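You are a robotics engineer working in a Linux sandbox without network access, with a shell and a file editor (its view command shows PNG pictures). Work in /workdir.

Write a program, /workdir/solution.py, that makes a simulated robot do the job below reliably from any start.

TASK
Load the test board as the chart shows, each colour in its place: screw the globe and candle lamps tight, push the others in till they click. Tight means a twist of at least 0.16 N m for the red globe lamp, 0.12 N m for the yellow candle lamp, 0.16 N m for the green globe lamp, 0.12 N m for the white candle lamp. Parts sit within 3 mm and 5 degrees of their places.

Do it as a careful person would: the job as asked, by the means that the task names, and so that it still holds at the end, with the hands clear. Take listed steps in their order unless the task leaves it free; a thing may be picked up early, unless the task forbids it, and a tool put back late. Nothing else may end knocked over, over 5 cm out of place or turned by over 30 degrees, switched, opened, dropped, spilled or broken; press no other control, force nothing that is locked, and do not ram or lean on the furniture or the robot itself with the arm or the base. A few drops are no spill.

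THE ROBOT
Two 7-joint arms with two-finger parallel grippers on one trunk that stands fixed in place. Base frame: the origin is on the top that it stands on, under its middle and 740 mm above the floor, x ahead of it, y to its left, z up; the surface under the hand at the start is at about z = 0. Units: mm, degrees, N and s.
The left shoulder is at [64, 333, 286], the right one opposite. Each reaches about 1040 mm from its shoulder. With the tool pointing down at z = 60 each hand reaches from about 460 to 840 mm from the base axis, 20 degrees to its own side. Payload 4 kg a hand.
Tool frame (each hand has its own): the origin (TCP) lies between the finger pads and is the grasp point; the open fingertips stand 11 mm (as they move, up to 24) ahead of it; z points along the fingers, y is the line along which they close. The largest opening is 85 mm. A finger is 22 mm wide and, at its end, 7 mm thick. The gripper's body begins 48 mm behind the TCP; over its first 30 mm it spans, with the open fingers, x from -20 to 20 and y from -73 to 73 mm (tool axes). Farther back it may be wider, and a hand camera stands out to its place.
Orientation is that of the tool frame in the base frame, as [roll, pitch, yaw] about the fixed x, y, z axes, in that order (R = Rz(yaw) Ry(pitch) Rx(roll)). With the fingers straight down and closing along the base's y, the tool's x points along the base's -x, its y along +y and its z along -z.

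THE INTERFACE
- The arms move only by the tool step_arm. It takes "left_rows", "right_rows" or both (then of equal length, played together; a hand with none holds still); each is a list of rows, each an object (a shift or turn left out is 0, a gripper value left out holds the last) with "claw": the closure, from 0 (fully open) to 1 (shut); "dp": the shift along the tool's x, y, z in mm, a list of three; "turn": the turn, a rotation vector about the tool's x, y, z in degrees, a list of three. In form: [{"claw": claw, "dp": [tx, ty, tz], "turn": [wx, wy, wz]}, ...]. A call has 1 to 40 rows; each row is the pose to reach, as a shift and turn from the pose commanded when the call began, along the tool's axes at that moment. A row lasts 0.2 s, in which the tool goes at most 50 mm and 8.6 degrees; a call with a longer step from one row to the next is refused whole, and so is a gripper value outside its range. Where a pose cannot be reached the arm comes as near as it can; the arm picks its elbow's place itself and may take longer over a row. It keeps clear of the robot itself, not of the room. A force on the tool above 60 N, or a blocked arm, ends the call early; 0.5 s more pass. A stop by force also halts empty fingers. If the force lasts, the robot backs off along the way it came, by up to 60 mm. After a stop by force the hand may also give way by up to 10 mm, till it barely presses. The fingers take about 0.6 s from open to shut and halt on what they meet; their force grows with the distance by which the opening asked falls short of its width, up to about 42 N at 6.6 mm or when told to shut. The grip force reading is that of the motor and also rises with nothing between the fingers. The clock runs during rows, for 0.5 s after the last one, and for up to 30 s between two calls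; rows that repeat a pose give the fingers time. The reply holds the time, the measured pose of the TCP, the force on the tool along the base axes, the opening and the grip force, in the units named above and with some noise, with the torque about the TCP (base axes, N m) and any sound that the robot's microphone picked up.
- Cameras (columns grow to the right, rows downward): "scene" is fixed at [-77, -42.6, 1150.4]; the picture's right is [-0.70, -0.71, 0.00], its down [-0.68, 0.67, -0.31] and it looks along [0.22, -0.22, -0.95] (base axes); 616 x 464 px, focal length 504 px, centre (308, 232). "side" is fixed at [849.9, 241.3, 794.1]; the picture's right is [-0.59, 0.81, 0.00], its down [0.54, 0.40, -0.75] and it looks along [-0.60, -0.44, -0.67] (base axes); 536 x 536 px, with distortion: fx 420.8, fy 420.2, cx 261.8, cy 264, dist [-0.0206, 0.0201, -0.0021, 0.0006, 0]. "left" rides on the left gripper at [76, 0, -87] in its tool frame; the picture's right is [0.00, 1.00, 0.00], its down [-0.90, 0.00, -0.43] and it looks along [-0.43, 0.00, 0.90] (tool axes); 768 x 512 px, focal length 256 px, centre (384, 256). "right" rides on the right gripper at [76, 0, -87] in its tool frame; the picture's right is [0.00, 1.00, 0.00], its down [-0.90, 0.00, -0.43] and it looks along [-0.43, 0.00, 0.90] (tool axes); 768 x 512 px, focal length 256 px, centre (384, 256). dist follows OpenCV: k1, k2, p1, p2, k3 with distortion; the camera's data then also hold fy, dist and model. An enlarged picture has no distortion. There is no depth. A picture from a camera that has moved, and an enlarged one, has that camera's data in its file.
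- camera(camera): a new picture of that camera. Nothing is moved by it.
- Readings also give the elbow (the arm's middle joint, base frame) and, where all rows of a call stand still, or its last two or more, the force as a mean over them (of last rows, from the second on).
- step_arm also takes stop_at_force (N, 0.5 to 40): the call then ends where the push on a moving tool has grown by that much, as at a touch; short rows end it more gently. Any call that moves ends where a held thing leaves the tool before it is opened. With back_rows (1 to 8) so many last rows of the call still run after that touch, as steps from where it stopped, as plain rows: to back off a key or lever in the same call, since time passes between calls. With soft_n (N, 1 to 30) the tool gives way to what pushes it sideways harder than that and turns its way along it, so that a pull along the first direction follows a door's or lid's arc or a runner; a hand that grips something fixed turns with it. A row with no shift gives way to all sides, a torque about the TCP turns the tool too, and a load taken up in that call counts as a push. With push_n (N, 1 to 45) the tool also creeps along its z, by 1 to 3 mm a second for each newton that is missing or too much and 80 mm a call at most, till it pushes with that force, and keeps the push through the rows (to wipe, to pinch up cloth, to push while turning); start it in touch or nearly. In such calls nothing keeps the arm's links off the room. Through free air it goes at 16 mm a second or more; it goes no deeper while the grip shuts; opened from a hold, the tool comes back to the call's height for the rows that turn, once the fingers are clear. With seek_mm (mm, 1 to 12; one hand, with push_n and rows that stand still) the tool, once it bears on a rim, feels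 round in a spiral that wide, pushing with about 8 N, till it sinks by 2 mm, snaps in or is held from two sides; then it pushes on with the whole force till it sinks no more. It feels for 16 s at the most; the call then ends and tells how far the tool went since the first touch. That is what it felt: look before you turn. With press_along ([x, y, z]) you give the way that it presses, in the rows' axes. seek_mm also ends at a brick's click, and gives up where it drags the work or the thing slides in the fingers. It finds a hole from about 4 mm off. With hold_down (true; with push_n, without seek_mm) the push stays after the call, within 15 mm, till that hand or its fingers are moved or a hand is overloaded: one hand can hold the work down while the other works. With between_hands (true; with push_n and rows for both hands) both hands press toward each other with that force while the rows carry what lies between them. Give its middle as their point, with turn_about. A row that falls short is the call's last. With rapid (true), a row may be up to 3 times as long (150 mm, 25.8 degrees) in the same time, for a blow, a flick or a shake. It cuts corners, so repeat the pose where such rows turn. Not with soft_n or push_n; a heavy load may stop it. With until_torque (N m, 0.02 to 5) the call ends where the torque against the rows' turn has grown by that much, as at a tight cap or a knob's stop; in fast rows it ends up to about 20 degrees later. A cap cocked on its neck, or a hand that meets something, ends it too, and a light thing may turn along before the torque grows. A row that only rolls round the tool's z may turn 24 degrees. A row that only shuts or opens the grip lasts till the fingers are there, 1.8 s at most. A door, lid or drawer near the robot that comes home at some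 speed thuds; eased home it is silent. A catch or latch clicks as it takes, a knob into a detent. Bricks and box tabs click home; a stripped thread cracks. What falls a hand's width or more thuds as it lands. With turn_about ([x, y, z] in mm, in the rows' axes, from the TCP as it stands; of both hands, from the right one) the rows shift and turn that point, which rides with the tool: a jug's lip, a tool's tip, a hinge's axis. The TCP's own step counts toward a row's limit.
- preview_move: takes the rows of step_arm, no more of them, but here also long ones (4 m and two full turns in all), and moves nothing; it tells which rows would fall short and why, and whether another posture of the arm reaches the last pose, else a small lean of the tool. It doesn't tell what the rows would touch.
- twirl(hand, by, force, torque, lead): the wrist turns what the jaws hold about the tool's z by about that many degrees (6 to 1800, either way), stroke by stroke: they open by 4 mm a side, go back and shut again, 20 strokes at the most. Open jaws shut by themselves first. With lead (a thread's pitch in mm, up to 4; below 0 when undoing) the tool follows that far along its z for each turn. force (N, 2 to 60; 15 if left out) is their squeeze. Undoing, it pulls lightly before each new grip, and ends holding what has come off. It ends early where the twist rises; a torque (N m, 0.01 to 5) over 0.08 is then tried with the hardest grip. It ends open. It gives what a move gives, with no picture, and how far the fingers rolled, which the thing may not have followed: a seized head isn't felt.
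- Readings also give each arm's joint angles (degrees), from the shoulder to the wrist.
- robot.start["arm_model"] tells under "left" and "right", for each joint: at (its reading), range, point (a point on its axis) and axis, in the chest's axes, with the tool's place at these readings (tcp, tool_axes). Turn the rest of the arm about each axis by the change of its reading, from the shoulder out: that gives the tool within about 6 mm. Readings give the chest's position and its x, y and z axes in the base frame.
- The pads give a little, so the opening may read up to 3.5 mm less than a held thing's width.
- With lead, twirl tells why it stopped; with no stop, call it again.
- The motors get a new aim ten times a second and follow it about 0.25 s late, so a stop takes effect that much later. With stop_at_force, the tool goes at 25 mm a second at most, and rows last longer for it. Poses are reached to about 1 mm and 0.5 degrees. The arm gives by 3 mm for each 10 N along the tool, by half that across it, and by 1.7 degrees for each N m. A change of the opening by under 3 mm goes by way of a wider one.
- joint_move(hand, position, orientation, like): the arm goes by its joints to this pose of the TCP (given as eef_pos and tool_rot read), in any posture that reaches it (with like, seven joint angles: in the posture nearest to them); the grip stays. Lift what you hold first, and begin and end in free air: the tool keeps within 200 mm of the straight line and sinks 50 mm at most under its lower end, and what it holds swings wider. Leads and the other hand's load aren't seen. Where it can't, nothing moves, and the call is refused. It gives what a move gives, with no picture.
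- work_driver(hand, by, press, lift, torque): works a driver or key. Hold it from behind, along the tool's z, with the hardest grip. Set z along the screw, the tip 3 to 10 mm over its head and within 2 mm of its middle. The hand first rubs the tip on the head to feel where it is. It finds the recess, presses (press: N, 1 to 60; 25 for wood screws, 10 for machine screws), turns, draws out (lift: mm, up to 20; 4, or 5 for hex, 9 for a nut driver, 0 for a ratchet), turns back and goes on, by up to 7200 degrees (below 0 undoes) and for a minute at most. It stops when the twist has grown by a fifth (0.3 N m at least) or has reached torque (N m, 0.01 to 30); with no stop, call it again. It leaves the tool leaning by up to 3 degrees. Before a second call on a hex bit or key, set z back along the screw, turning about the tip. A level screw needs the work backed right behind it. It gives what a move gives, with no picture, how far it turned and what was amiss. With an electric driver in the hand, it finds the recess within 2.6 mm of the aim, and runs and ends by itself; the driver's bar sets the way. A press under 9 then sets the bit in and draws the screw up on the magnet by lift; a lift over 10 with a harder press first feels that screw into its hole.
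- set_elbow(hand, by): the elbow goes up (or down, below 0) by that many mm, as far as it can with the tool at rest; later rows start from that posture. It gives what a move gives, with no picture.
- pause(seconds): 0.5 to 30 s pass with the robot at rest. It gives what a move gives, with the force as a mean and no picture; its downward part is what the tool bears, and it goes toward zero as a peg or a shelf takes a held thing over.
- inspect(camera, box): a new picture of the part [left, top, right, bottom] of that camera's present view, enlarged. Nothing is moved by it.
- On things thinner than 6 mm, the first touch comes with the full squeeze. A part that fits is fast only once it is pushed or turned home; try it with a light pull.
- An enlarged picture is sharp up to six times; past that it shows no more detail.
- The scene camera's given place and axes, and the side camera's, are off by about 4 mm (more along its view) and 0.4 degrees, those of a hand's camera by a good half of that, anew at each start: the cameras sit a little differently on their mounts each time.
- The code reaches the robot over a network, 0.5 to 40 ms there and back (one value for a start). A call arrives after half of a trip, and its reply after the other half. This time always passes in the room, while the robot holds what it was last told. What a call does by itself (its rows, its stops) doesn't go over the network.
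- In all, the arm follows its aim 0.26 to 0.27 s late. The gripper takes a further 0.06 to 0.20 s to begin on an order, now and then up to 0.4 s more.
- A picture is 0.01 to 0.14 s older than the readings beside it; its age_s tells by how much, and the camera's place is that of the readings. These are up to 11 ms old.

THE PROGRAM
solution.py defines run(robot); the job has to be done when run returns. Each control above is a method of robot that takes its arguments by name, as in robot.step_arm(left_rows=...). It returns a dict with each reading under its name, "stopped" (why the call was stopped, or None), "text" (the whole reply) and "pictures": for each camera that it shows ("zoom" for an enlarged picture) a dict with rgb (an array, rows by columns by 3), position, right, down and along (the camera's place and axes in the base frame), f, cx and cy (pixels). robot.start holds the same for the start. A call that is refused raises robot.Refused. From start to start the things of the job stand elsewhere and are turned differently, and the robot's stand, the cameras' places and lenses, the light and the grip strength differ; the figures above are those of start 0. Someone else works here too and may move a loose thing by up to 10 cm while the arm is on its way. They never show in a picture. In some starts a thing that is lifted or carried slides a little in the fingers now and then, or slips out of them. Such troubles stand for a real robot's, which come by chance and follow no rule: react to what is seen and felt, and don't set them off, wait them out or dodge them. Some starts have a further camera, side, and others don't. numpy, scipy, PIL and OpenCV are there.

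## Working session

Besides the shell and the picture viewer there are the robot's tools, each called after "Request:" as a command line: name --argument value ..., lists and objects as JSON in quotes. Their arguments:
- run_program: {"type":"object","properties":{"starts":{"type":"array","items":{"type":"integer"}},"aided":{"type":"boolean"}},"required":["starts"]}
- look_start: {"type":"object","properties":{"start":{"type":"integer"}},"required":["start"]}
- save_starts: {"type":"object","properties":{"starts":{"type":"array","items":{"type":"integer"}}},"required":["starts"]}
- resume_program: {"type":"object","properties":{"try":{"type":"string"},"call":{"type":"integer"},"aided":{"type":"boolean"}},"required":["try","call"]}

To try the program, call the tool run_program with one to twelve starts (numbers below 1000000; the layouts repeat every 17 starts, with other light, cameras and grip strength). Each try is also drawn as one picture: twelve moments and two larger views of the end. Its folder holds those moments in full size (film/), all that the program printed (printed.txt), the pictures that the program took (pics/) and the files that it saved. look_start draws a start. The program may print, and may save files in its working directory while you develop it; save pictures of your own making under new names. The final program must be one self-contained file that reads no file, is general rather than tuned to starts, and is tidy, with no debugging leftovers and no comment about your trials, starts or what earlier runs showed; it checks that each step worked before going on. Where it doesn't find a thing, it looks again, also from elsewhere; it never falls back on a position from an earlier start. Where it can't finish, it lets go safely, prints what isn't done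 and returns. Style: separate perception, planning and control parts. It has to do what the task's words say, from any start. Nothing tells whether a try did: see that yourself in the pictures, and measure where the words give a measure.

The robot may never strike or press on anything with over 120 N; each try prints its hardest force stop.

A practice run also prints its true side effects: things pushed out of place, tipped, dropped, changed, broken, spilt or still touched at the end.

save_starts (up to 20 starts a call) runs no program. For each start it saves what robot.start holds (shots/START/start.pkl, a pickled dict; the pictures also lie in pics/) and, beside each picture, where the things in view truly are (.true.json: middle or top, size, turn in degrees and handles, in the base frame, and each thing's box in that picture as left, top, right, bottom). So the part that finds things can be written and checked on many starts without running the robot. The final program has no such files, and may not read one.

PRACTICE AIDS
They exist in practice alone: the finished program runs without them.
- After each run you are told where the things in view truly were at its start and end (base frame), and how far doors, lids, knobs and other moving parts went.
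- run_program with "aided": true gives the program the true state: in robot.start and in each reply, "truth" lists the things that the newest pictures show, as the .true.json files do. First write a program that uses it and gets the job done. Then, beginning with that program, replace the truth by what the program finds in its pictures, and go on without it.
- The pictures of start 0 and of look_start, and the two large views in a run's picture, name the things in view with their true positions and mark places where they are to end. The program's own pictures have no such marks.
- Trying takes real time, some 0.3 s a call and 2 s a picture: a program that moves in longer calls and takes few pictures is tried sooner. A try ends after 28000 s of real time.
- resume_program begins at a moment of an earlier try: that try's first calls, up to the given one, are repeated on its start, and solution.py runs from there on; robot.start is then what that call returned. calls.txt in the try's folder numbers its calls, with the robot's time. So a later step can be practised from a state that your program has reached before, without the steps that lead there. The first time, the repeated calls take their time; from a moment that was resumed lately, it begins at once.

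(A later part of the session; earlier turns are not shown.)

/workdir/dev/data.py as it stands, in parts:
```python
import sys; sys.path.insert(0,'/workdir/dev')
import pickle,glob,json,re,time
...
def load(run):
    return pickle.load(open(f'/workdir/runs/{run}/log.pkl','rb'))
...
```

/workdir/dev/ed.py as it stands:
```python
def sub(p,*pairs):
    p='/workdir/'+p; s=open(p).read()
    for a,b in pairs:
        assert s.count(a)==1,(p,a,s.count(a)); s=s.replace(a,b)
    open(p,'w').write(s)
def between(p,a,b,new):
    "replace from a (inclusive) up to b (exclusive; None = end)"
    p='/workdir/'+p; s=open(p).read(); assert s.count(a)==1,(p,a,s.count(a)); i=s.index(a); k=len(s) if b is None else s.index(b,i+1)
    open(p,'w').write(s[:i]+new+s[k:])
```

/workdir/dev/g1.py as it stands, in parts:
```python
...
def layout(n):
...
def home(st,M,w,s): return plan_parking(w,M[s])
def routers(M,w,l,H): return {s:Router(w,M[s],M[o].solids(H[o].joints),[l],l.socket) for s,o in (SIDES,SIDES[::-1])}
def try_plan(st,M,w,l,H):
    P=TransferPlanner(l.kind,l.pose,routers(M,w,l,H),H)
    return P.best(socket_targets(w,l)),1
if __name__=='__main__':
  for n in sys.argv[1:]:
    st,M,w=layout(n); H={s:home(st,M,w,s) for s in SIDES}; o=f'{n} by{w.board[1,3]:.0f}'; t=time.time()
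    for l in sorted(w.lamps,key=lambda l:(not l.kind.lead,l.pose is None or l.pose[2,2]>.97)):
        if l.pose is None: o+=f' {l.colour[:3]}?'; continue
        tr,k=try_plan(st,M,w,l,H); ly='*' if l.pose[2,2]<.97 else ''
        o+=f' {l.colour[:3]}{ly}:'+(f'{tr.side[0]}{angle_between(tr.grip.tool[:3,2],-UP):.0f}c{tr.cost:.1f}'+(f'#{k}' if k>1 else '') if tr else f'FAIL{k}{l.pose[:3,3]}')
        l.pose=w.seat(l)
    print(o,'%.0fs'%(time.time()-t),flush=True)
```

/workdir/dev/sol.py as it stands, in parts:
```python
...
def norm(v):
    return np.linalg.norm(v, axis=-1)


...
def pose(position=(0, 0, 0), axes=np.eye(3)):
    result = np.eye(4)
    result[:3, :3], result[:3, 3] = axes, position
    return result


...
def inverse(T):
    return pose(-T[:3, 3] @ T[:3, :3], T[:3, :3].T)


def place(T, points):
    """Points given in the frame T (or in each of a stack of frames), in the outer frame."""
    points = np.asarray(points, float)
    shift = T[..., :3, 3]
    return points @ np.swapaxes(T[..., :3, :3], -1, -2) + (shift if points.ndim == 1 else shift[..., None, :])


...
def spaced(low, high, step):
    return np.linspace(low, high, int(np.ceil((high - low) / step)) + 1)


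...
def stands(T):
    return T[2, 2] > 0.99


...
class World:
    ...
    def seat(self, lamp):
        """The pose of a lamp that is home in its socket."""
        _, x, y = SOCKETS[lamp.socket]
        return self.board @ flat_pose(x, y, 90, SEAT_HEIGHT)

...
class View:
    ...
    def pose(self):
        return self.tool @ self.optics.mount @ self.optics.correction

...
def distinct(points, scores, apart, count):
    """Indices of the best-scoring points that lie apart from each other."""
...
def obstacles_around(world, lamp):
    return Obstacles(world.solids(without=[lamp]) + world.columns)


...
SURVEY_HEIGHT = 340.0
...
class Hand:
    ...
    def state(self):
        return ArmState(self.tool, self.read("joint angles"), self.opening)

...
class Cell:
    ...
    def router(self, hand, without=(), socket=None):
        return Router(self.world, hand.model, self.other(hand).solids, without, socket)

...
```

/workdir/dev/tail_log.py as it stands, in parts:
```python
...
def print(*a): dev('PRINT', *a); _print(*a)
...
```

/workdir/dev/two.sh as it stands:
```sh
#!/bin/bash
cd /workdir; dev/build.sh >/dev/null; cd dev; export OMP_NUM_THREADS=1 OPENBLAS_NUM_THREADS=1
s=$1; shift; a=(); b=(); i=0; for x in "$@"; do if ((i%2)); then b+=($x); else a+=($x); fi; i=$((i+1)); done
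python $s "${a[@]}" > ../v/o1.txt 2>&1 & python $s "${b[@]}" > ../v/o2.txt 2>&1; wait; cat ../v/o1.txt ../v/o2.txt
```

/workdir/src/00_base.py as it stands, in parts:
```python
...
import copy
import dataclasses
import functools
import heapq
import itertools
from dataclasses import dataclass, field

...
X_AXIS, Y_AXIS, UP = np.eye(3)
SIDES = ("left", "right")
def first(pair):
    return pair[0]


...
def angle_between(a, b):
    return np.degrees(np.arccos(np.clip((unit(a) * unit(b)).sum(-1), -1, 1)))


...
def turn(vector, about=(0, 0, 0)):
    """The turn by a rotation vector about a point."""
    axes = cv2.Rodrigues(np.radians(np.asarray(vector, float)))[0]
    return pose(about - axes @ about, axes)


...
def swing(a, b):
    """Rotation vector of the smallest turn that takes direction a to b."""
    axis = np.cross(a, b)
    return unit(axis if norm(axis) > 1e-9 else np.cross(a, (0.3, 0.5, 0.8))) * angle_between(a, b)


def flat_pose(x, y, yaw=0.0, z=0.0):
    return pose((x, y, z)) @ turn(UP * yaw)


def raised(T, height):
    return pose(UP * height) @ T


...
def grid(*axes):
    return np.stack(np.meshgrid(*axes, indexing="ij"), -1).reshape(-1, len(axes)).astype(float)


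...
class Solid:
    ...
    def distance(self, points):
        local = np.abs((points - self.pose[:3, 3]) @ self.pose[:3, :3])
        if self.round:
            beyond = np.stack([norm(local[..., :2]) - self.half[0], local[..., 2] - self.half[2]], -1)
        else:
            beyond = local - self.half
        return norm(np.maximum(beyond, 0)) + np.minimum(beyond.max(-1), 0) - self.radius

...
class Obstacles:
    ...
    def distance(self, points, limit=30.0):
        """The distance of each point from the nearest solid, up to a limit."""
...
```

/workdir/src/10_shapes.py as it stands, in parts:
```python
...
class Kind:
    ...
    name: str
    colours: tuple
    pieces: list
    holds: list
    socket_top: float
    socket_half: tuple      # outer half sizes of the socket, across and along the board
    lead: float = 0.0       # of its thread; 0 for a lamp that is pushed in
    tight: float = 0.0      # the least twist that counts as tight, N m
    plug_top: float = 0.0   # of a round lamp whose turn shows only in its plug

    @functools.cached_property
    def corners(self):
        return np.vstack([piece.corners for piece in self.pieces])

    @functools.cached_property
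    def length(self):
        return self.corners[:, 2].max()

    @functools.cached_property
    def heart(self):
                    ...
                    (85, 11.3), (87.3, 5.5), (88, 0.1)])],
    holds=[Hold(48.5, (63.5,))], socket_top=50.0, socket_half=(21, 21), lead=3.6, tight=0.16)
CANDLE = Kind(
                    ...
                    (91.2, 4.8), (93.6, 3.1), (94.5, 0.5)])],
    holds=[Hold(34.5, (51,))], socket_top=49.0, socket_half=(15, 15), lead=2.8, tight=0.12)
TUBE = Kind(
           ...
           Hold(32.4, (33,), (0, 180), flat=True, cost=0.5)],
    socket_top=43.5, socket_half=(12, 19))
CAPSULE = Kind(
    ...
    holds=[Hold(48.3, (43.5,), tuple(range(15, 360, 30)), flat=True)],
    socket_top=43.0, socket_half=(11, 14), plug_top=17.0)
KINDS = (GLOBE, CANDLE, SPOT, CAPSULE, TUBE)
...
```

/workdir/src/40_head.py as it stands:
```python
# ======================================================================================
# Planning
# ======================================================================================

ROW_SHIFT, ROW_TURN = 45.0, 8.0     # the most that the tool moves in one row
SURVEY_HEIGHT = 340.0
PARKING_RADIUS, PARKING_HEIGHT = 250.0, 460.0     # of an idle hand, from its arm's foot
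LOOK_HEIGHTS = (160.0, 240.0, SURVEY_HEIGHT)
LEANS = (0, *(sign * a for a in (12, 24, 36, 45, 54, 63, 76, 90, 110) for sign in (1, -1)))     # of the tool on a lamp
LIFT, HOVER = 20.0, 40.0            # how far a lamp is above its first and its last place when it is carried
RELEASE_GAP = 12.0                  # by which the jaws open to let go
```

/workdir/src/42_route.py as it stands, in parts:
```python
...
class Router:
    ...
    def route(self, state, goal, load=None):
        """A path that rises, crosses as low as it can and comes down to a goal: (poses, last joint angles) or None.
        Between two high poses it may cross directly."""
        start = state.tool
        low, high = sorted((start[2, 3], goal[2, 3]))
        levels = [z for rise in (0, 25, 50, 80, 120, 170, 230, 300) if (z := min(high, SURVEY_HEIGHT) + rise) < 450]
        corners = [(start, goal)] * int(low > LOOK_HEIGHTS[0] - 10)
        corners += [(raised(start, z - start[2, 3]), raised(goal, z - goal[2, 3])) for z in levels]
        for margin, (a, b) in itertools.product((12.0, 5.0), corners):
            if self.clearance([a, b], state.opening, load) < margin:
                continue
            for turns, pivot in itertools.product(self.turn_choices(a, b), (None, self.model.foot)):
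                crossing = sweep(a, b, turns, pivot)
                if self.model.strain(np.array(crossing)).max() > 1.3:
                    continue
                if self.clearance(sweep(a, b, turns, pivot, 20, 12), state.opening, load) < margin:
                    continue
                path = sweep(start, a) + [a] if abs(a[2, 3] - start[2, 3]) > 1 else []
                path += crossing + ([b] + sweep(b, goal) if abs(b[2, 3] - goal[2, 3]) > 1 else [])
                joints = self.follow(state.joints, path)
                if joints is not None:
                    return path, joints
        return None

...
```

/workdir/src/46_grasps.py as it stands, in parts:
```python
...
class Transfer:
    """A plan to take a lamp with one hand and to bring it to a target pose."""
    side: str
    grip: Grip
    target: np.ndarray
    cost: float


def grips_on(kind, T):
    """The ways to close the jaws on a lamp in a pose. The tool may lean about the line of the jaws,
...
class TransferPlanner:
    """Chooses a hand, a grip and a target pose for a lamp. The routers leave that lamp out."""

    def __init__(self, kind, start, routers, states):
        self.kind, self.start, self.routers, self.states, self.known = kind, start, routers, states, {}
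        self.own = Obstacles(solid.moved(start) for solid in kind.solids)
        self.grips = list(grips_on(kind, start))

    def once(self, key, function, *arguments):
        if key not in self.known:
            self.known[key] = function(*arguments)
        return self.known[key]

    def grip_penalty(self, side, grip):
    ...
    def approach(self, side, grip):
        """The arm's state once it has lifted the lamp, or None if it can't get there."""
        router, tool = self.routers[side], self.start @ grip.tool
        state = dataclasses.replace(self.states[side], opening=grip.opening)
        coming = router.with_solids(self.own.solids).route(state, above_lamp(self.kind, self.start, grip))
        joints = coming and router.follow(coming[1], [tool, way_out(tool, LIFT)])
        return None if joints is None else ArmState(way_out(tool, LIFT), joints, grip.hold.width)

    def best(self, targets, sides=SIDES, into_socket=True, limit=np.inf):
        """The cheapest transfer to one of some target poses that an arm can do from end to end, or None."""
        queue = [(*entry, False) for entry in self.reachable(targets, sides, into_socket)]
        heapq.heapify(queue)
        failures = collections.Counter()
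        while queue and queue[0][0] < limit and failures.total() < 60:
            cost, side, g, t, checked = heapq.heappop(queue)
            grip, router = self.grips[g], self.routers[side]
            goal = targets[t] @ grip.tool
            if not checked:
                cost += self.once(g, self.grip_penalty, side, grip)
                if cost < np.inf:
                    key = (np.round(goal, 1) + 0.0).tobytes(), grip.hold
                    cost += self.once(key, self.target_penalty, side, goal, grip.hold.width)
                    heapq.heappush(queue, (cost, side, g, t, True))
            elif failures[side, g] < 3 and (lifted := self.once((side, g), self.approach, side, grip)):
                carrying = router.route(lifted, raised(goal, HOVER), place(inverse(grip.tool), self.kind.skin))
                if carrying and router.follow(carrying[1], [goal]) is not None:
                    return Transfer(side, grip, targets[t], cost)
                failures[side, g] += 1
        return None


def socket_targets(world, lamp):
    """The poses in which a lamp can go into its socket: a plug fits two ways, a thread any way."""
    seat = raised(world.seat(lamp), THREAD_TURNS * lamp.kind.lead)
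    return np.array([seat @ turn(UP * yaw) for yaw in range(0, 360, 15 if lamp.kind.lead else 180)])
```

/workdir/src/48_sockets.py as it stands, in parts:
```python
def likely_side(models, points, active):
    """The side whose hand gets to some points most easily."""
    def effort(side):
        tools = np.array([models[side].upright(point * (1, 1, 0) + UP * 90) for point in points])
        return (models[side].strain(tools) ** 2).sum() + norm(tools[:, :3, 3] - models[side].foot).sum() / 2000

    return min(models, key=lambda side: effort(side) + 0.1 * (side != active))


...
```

```bash
cd /workdir/dev; cat > /tmp/e1.py <<'EOF'
import sys; sys.path.insert(0,'/workdir/dev')
from ed import *
sub('src/42_route.py',
('''        """A path that rises, crosses as low as it can and comes down to a goal: (poses, last joint angles) or None.
        Between two high poses it may cross directly."""
        start = state.tool
        low, high = sorted((start[2, 3], goal[2, 3]))
        levels = [z for rise in (0, 25, 50, 80, 120, 170, 230, 300) if (z := min(high, SURVEY_HEIGHT) + rise) < 450]
''','''        """A path that goes up or down to some level, crosses there and goes on to a goal: (poses, last joint angles)
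        or None. Between two high poses it may cross directly."""
        start = state.tool
        low, high = sorted((start[2, 3], goal[2, 3]))
        high = min(high, SURVEY_HEIGHT)
        levels = [high + rise for rise in (0, 25, 50, 80, 120, 170, 230, 300) if high + rise < 450]
        levels += list(spaced(low, high, 70)[-2::-1]) if high > low + 50 else []
'''))
EOF
python /tmp/e1.py; python - <<'EOF'
import sys; sys.path.insert(0,'/workdir/dev')
from data import *
for n in range(17):
    T={}
    for j in glob.glob(f'/workdir/shots/{n}/**/*.true.json',recursive=True):
        d=json.load(open(j)); d=d if isinstance(d,list) else d.get('things',d)
        for t in d:
            if t['name'].endswith('lamp'): T[t['name'].split()[0]]=t
    print(n,' '.join(f"{k[:3]}:{t.get('foot_top_z',[None])[0]}"+(f"/T{t['tilt']}z{t['centre'][2]}" if t.get('tilt') else '') for k,t in sorted(T.items()) if t.get('tilt') or t['foot_top_z'][0]>2))
print(t)
EOF
time ./two.sh g1.py 0 1 2 3 4 5 6 7 8 9 10 11 12 13 14 15 16
```

```text
0 red:6.0
1 pin:2.0/T56z27.0
2 red:6.0
3 gre:-16.0/T84z22.0
4 whi:-6.0/T96z18.0
5 bla:-3.0/T93z8.0 ora:6.0 pin:6.0
6 
7 bla:6.0 ora:6.0 tea:6.0
8 red:6.0 yel:6.0
9 red:-17.0/T58z36.0
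10 blu:6.0 red:6.0
11 ora:6.0 tea:-3.0/T93z8.0
12 ora:6.0 red:-23.0/T78z20.0
13 pur:6.0
14 bla:-3.0/T93z8.0 tea:6.0
15 bla:6.0 blu:6.0 gre:-22.0/T78z20.0
16 blu:-20.0/T69z17.0
{'name': 'parts crate', 'centre': [620.0, -460.0, 45.0], 'size': [260.0, 170.0, 90.0], 'yaw': -92.0, 'tilt': 0, 'foot_top_z': [0.0, 90.0], 'box': [0, 275, 45, 334]}
0 by-250 red:r0c0.3 gre:r0c0.3 yel:l0c0.2 whi:r0c0.2 blu:r12c0.5 ora:l12c1.0 pin:r12c0.4 pur:l12c0.7 bla:r0c0.0 tea:r24c0.8 2s
2 by-50 red:r0c0.2 gre:l0c0.3 yel:r0c0.3 whi:r45c3.7 blu:r12c0.4 ora:r12c0.4 pin:l0c0.0 pur:r0c0.1 bla:r0c0.1 tea:l24c1.3 2s
4 by-150 whi*:FAIL1[ 236. -468.   22.] red:r0c0.3 gre:r0c0.2 yel:l0c0.3 blu:r12c0.4 ora:l12c0.6 pin:r0c0.1 pur:l0c0.2 bla:l0c0.2 tea:r12c0.9 2s
6 by-250 red:r0c0.2 gre:r0c0.3 yel:l0c0.3 whi:r0c0.2 blu:r12c0.5 ora:l12c0.9 pin:r12c0.4 pur:l0c0.1 bla:l54c6.3 tea:r24c1.0 2s
8 by250 red:l0c0.3 gre:l0c0.3 yel:l0c0.3 whi:l0c0.2 blu:r12c0.5 ora:l12c0.4 pin:r12c0.5 pur:l12c0.5 bla:l24c0.8 tea:l0c0.2 2s
10 by50 red:l0c0.3 gre:r12c2.0 yel:l0c0.3 whi:l0c0.3 blu:l12c0.5 ora:l24c1.0 pin:r0c0.1 pur:r0c0.2 bla:l12c0.5 tea:r0c0.0 2s
12 by150 red*:r36c3.0 gre:l0c0.2 yel:l0c0.3 whi:l0c0.3 blu:r12c0.5 ora:l12c0.5 pin:r0c0.2 pur:l0c0.1 bla:l12c0.9 tea:l0c0.0 3s
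14 by150 red:l0c0.3 gre:r24c2.1 yel:l0c0.3 whi:l0c0.2 bla*:FAIL1[345. 573.   6.] blu:r12c0.4 ora:l12c0.4 pin:r0c0.0 pur:l0c0.0 tea:l0c0.2 4s
16 by0 red:l0c0.2 gre:l0c0.3 yel:r0c0.2 whi:r24c2.2 blu*:r12c8.4 ora:r12c0.3 pin:l0c0.2 pur:r24c1.3 bla:r36c1.5 tea:l0c0.1 3s
1 by-150 red:r0c0.3 gre:r0c0.3 yel:l0c0.3 whi:r36c2.9 pin*:r54c4.7 blu:r12c0.3 ora:r12c0.4 pur:l0c0.0 bla:l0c0.1 tea:l12c0.5 5s
3 by200 gre*:r45c5.5 red:l0c0.2 yel:l12c1.8 whi:l0c0.3 blu:r12c0.3 ora:l36c1.5 pin:l24c1.0 pur:l24c0.8 bla:r12c0.5 tea:l0c0.1 4s
5 by200 red:l0c0.3 gre:l0c0.3 yel:r0c0.5 whi:r0c0.3 bla*:FAIL1[411. 331.   8.] blu:r12c0.7 ora:l24c0.8 pin:r0c0.2 pur:r0c0.2 tea:l0c0.0 3s
7 by50 red:l0c0.3 gre:r0c0.2 yel:l0c0.3 whi:r0c0.3 blu:l12c0.7 ora:l12c0.4 pin:l0c0.1 pur:r0c0.2 bla:r0c0.3 tea:r0c0.0 3s
9 by-150 red*:r24c2.5 gre:l0c0.2 yel:l0c0.3 whi:r0c0.3 blu:l12c1.4 ora:l12c0.4 pin:r0c0.0 pur:l24c0.9 bla:l0c0.1 tea:r12c1.1 7s
11 by100 red:r0c0.3 gre:l0c0.3 yel:l0c0.4 whi:l0c0.2 tea*:FAIL1[ 218. -106.   22.] blu:l12c0.4 ora:l12c0.5 pin:r0c0.0 pur:l0c0.1 bla:l24c0.8 3s
13 by-50 red:r0c0.3 gre:r12c2.1 yel:l24c2.4 whi:r0c0.3 blu:r12c0.5 ora:l12c0.5 pin:l12c0.5 pur:l0c0.2 bla:l0c0.2 tea:r12c0.4 3s
15 by50 gre*:l36c3.2 red:r12c1.8 yel:l0c0.3 whi:r0c0.3 blu:l12c0.4 ora:r12c0.4 pin:l0c0.2 pur:l24c0.9 bla:l12c0.5 tea:l0c0.1 2s
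real	0m30.490s
user	0m55.250s
sys	0m0.526s
```

```bash
cd /workdir/dev; cat > /tmp/e2.py <<'EOF'
import sys; sys.path.insert(0,'/workdir/dev')
from g1 import *
for n in (0,2,5,7,8,10,11,12,13,14,15):
    st,M,w=layout(n)
    for l in w.lamps:
        if l.pose is not None and l.pose[2,2]>.99 and l.pose[2,3]>4:
            c=min(w.carriers,key=lambda c:norm(c[:3,3]-l.pose[:3,3]))
            print(n,l.colour,place(inverse(c),l.pose[:3,3]),end=' | ')
    print()
EOF
python /tmp/e2.py; ls /workdir/shots/7 /workdir/shots/7/*/
```

```text
0 red [-3. 88.  6.] | 
2 red [  5. -81.   6.] | 
5 orange [-63. -68.   6.] | 5 pink [31. 24.  6.] | 
7 orange [-22.  86.   6.] | 7 black [-46. -71.   6.] | 7 teal [ 55. -88.   6.] | 
8 red [64. 44.  6.] | 8 yellow [-13. -75.   6.] | 
10 red [13. 89.  6.] | 10 blue [-59. -63.   6.] | 
11 orange [-1. -2.  6.] | 
12 orange [-23.  86.   6.] | 
13 purple [52. 85.  6.] | 
14 teal [ -1. -43.   6.] | 
15 blue [10. 87.  6.] | 15 black [  3. -14.   6.] | 
/workdir/shots/7:
pics
start.pkl

/workdir/shots/7/pics/:
000_left.json
000_left.png
000_left.true.json
000_right.json
000_right.png
000_right.true.json
000_scene.json
000_scene.png
000_scene.true.json
000_side.json
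000_side.png
000_side.true.json
```

```bash
cd /workdir/dev; cat > /tmp/e3.py <<'EOF'
import sys; sys.path.insert(0,'/workdir/dev')
from ed import *
sub('src/00_base.py',('import dataclasses\n',''),('from dataclasses import dataclass, field','from dataclasses import dataclass, field, replace'))
sub('src/10_shapes.py',
('''    plug_top: float = 0.0   # of a round lamp whose turn shows only in its plug
''','''    plug_top: float = 0.0   # of a round lamp whose turn shows only in its plug
    lying_tilt: float = 90.0
    steady: bool = False    # whether it stays standing when it is put down
'''),
('lead=3.6, tight=0.16)','lead=3.6, tight=0.16, lying_tilt=78.0)'),
('lead=2.8, tight=0.12)','lead=2.8, tight=0.12, lying_tilt=96.0)'),
('    socket_top=43.5, socket_half=(12, 19))','    socket_top=43.5, socket_half=(12, 19), lying_tilt=93.0, steady=True)'),
('plug_top=17.0)','plug_top=17.0, lying_tilt=64.0)'))
sub('src/46_grasps.py',
('''    target: np.ndarray
    cost: float
''','''    target: np.ndarray
    into_socket: bool
    cost: float
'''),
('dataclasses.replace(','replace('),
('return Transfer(side, grip, targets[t], cost)','return Transfer(side, grip, targets[t], into_socket, cost)'),
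('''    """Chooses a hand, a grip and a target pose for a lamp. The routers leave that lamp out."""

    def __init__(self, kind, start, routers, states):
''','''    """Chooses a hand, a grip and a target pose for a lamp. The routers leave that lamp out.
    Some variety in the grips' costs keeps it from repeating a plan that has failed."""

    def __init__(self, kind, start, routers, states, variety=0):
'''),
('''        self.grips = list(grips_on(kind, start))
''','''        random = np.random.default_rng(variety)
        self.grips = [replace(grip, cost=grip.cost + random.uniform(0, 0.4 * variety)) for grip in grips_on(kind, start)]
'''),
('def best(self, targets, sides=SIDES, into_socket=True, limit=np.inf):','def best(self, targets, into_socket, sides=SIDES, limit=np.inf):'),
)
sub('src/48_sockets.py',
('''def likely_side(''','''def resting_poses(world, lamp, tilt):
    """Poses of a lamp, at a tilt from upright and with all headings, on the roomiest parts of the bench."""
    spots = grid(spaced(150, 450, 25), world.board[1, 3] + spaced(-500, 500, 25), [15])
    room = obstacles_around(world, lamp).distance(spots, 120.0)
    spots = spots[distinct(spots, np.where(room > 55, room - norm(spots - lamp.pose[:3, 3]) / 50, -np.inf), 90, 10)]
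    axis = lamp.pose[:3, 2]
    T = turn(swing(UP, axis) * (tilt / max(angle_between(UP, axis), 1e-6) - 1)) @ pose(axes=lamp.pose[:3, :3])
    T = T @ pose(-lamp.kind.heart)
    T = raised(T, -place(T, lamp.kind.corners)[:, 2].min())
    return np.array([flat_pose(x, y, yaw) @ T for x, y, _ in spots for yaw in range(0, 360, 30)]).reshape(-1, 4, 4)


def handiest(poses, kind, routers):
    """Those poses of a lamp in which an arm can take it as it would hold it over its socket, the easiest first."""
    if not len(poses):
        return poses
    grips = [grip for grip in grips_on(kind, poses[0]) if grip.lean < 50]
    tools = poses[:, None] @ np.array([grip.tool for grip in sorted(grips, key=lambda grip: grip.cost)[:40]])
    strain = np.min([router.model.strain(tools).min(1) for router in routers.values()], axis=0)
    return poses[[i for i in np.argsort(strain, kind="stable") if strain[i] < 0.6]]


def plan_transfer(world, lamp, routers, states, active):
    """A transfer of a lamp into its socket or, where that is awkward, to a pose from which it is easier; or None."""
    kind, upright = lamp.kind, stands(lamp.pose)
    planner = TransferPlanner(kind, lamp.pose, routers, states, max(lamp.tries - 1, 0))
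    sockets = socket_targets(world, lamp)
    goals = [(sockets, True)] + [(resting_poses(world, lamp, 0), False)] * (kind.steady and not upright)

    def easy(planner):
        transfers = (planner.best(*goal, limit=np.inf if upright else AWKWARD) for goal in goals)
        return next(filter(None, transfers), None)

    def by_way_of_bench():
        for T in handiest(resting_poses(world, lamp, 0 if upright else kind.lying_tilt), kind, routers)[:40]:
            transfer = planner.best(T[None], False)
            if transfer and easy(TransferPlanner(kind, T, routers, states)):
                return transfer
        return None

    return planner.best(sockets, True, [active], EASY) or easy(planner) or by_way_of_bench() or planner.best(sockets, True)


def likely_side('''))
sub('src/40_head.py',('''RELEASE_GAP = 12.0 ''','''EASY, AWKWARD = 2.0, 6.5            # costs of a transfer
RELEASE_GAP = 12.0 '''))
between('dev/g1.py','def try_plan',None,'''def try_plan(st,M,w,l,H):
    return plan_transfer(w,l,routers(M,w,l,H),H,likely_side(M,[l.pose[:3,3],w.seat(l)[:3,3]],None))
if __name__=='__main__':
  for n in sys.argv[1:]:
    st,M,w=layout(n); H={s:home(st,M,w,s) for s in SIDES}; o=f'{n} by{w.board[1,3]:.0f}'; t=time.time()
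    for l in sorted(w.lamps,key=lambda l:(not l.kind.lead,l.pose is None or l.pose[2,2]>.97)):
        if l.pose is None: o+=f' {l.colour[:3]}?'; continue
        o+=f' {l.colour[:3]}'+('*' if l.pose[2,2]<.97 else '')
        for k in range(3):
            tr=try_plan(st,M,w,l,H)
            o+=':'+(f'{tr.side[0]}{tr.grip.lean:.0f}c{tr.cost:.1f}' if tr else f'FAIL{l.pose[:3,3]}')
            if not tr or tr.into_socket: break
            l.pose=tr.target; o+=f'->{l.pose[:2,3]}T{angle_between(l.pose[:3,2],UP):.0f}'
        l.pose=w.seat(l)
    print(o,'%.0fs'%(time.time()-t),flush=True)
''')
EOF
python /tmp/e3.py; time ./two.sh g1.py 1 3 4 5 9 11 12 14 15 16
```

```text
1 by-150 red:r0c0.3 gre:r0c0.3 yel:l0c0.3 whi:r36c2.9 pin*:r54c4.7 blu:r12c0.3 ora:l12c0.4 pur:l0c0.0 bla:l0c0.1 tea:l12c0.5 6s
4 by-150 whi*:r110c4.0->[ 479. -660.]T96:r36c3.9 red:r0c0.3 gre:r0c0.2 yel:l0c0.3 blu:r12c0.4 ora:l12c0.6 pin:r0c0.1 pur:l0c0.2 bla:r0c0.2 tea:r12c0.9 5s
9 by-150 red*:r24c2.5 gre:r0c0.2 yel:l0c0.3 whi:r0c0.3 blu:l12c1.4 ora:l12c0.4 pin:r0c0.0 pur:r24c1.0 bla:l0c0.1 tea:r12c1.1 12s
12 by150 red*:r36c3.0 gre:l0c0.2 yel:l0c0.3 whi:l0c0.3 blu:r12c0.5 ora:l12c0.5 pin:r0c0.2 pur:l0c0.1 bla:l12c0.9 tea:l0c0.0 3s
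15 by50 gre*:l36c3.2 red:r12c1.8 yel:l0c0.3 whi:r0c0.3 blu:r12c0.5 ora:r12c0.4 pin:l0c0.2 pur:l24c0.9 bla:l12c0.5 tea:l0c0.1 3s
3 by200 gre*:r45c5.5 red:l0c0.2 yel:l12c1.8 whi:l0c0.3 blu:r12c0.3 ora:l36c1.5 pin:l24c1.0 pur:r24c1.1 bla:r12c0.5 tea:r0c0.2 6s
5 by200 red:l0c0.3 gre:l0c0.3 yel:r0c0.5 whi:l0c0.3 bla*:FAIL[411. 331.   8.] blu:r12c0.7 ora:l24c0.8 pin:r0c0.2 pur:l12c0.5 tea:r0c0.1 5s
11 by100 red:l0c0.3 gre:l0c0.3 yel:l0c0.4 whi:r0c0.3 tea*:FAIL[ 218. -106.   22.] blu:l12c0.4 ora:l12c0.5 pin:r0c0.0 pur:l0c0.1 bla:l24c0.8 4s
14 by150 red:l0c0.3 gre:r24c2.1 yel:l0c0.3 whi:l0c0.2 bla*:l63c6.2->[450. 650.]T0:l12c0.9 blu:l24c1.1 ora:l12c0.4 pin:r0c0.0 pur:l0c0.0 tea:r0c0.2 12s
16 by0 red:r0c0.3 gre:l0c0.3 yel:r0c0.2 whi:r24c2.2 blu*:r90c3.0->[ 202. -448.]T64:r24c2.4 ora:l12c0.4 pin:l0c0.2 pur:r24c1.3 bla:r36c1.5 tea:l0c0.1 5s
real	0m33.202s
user	1m1.586s
sys	0m0.690s
```

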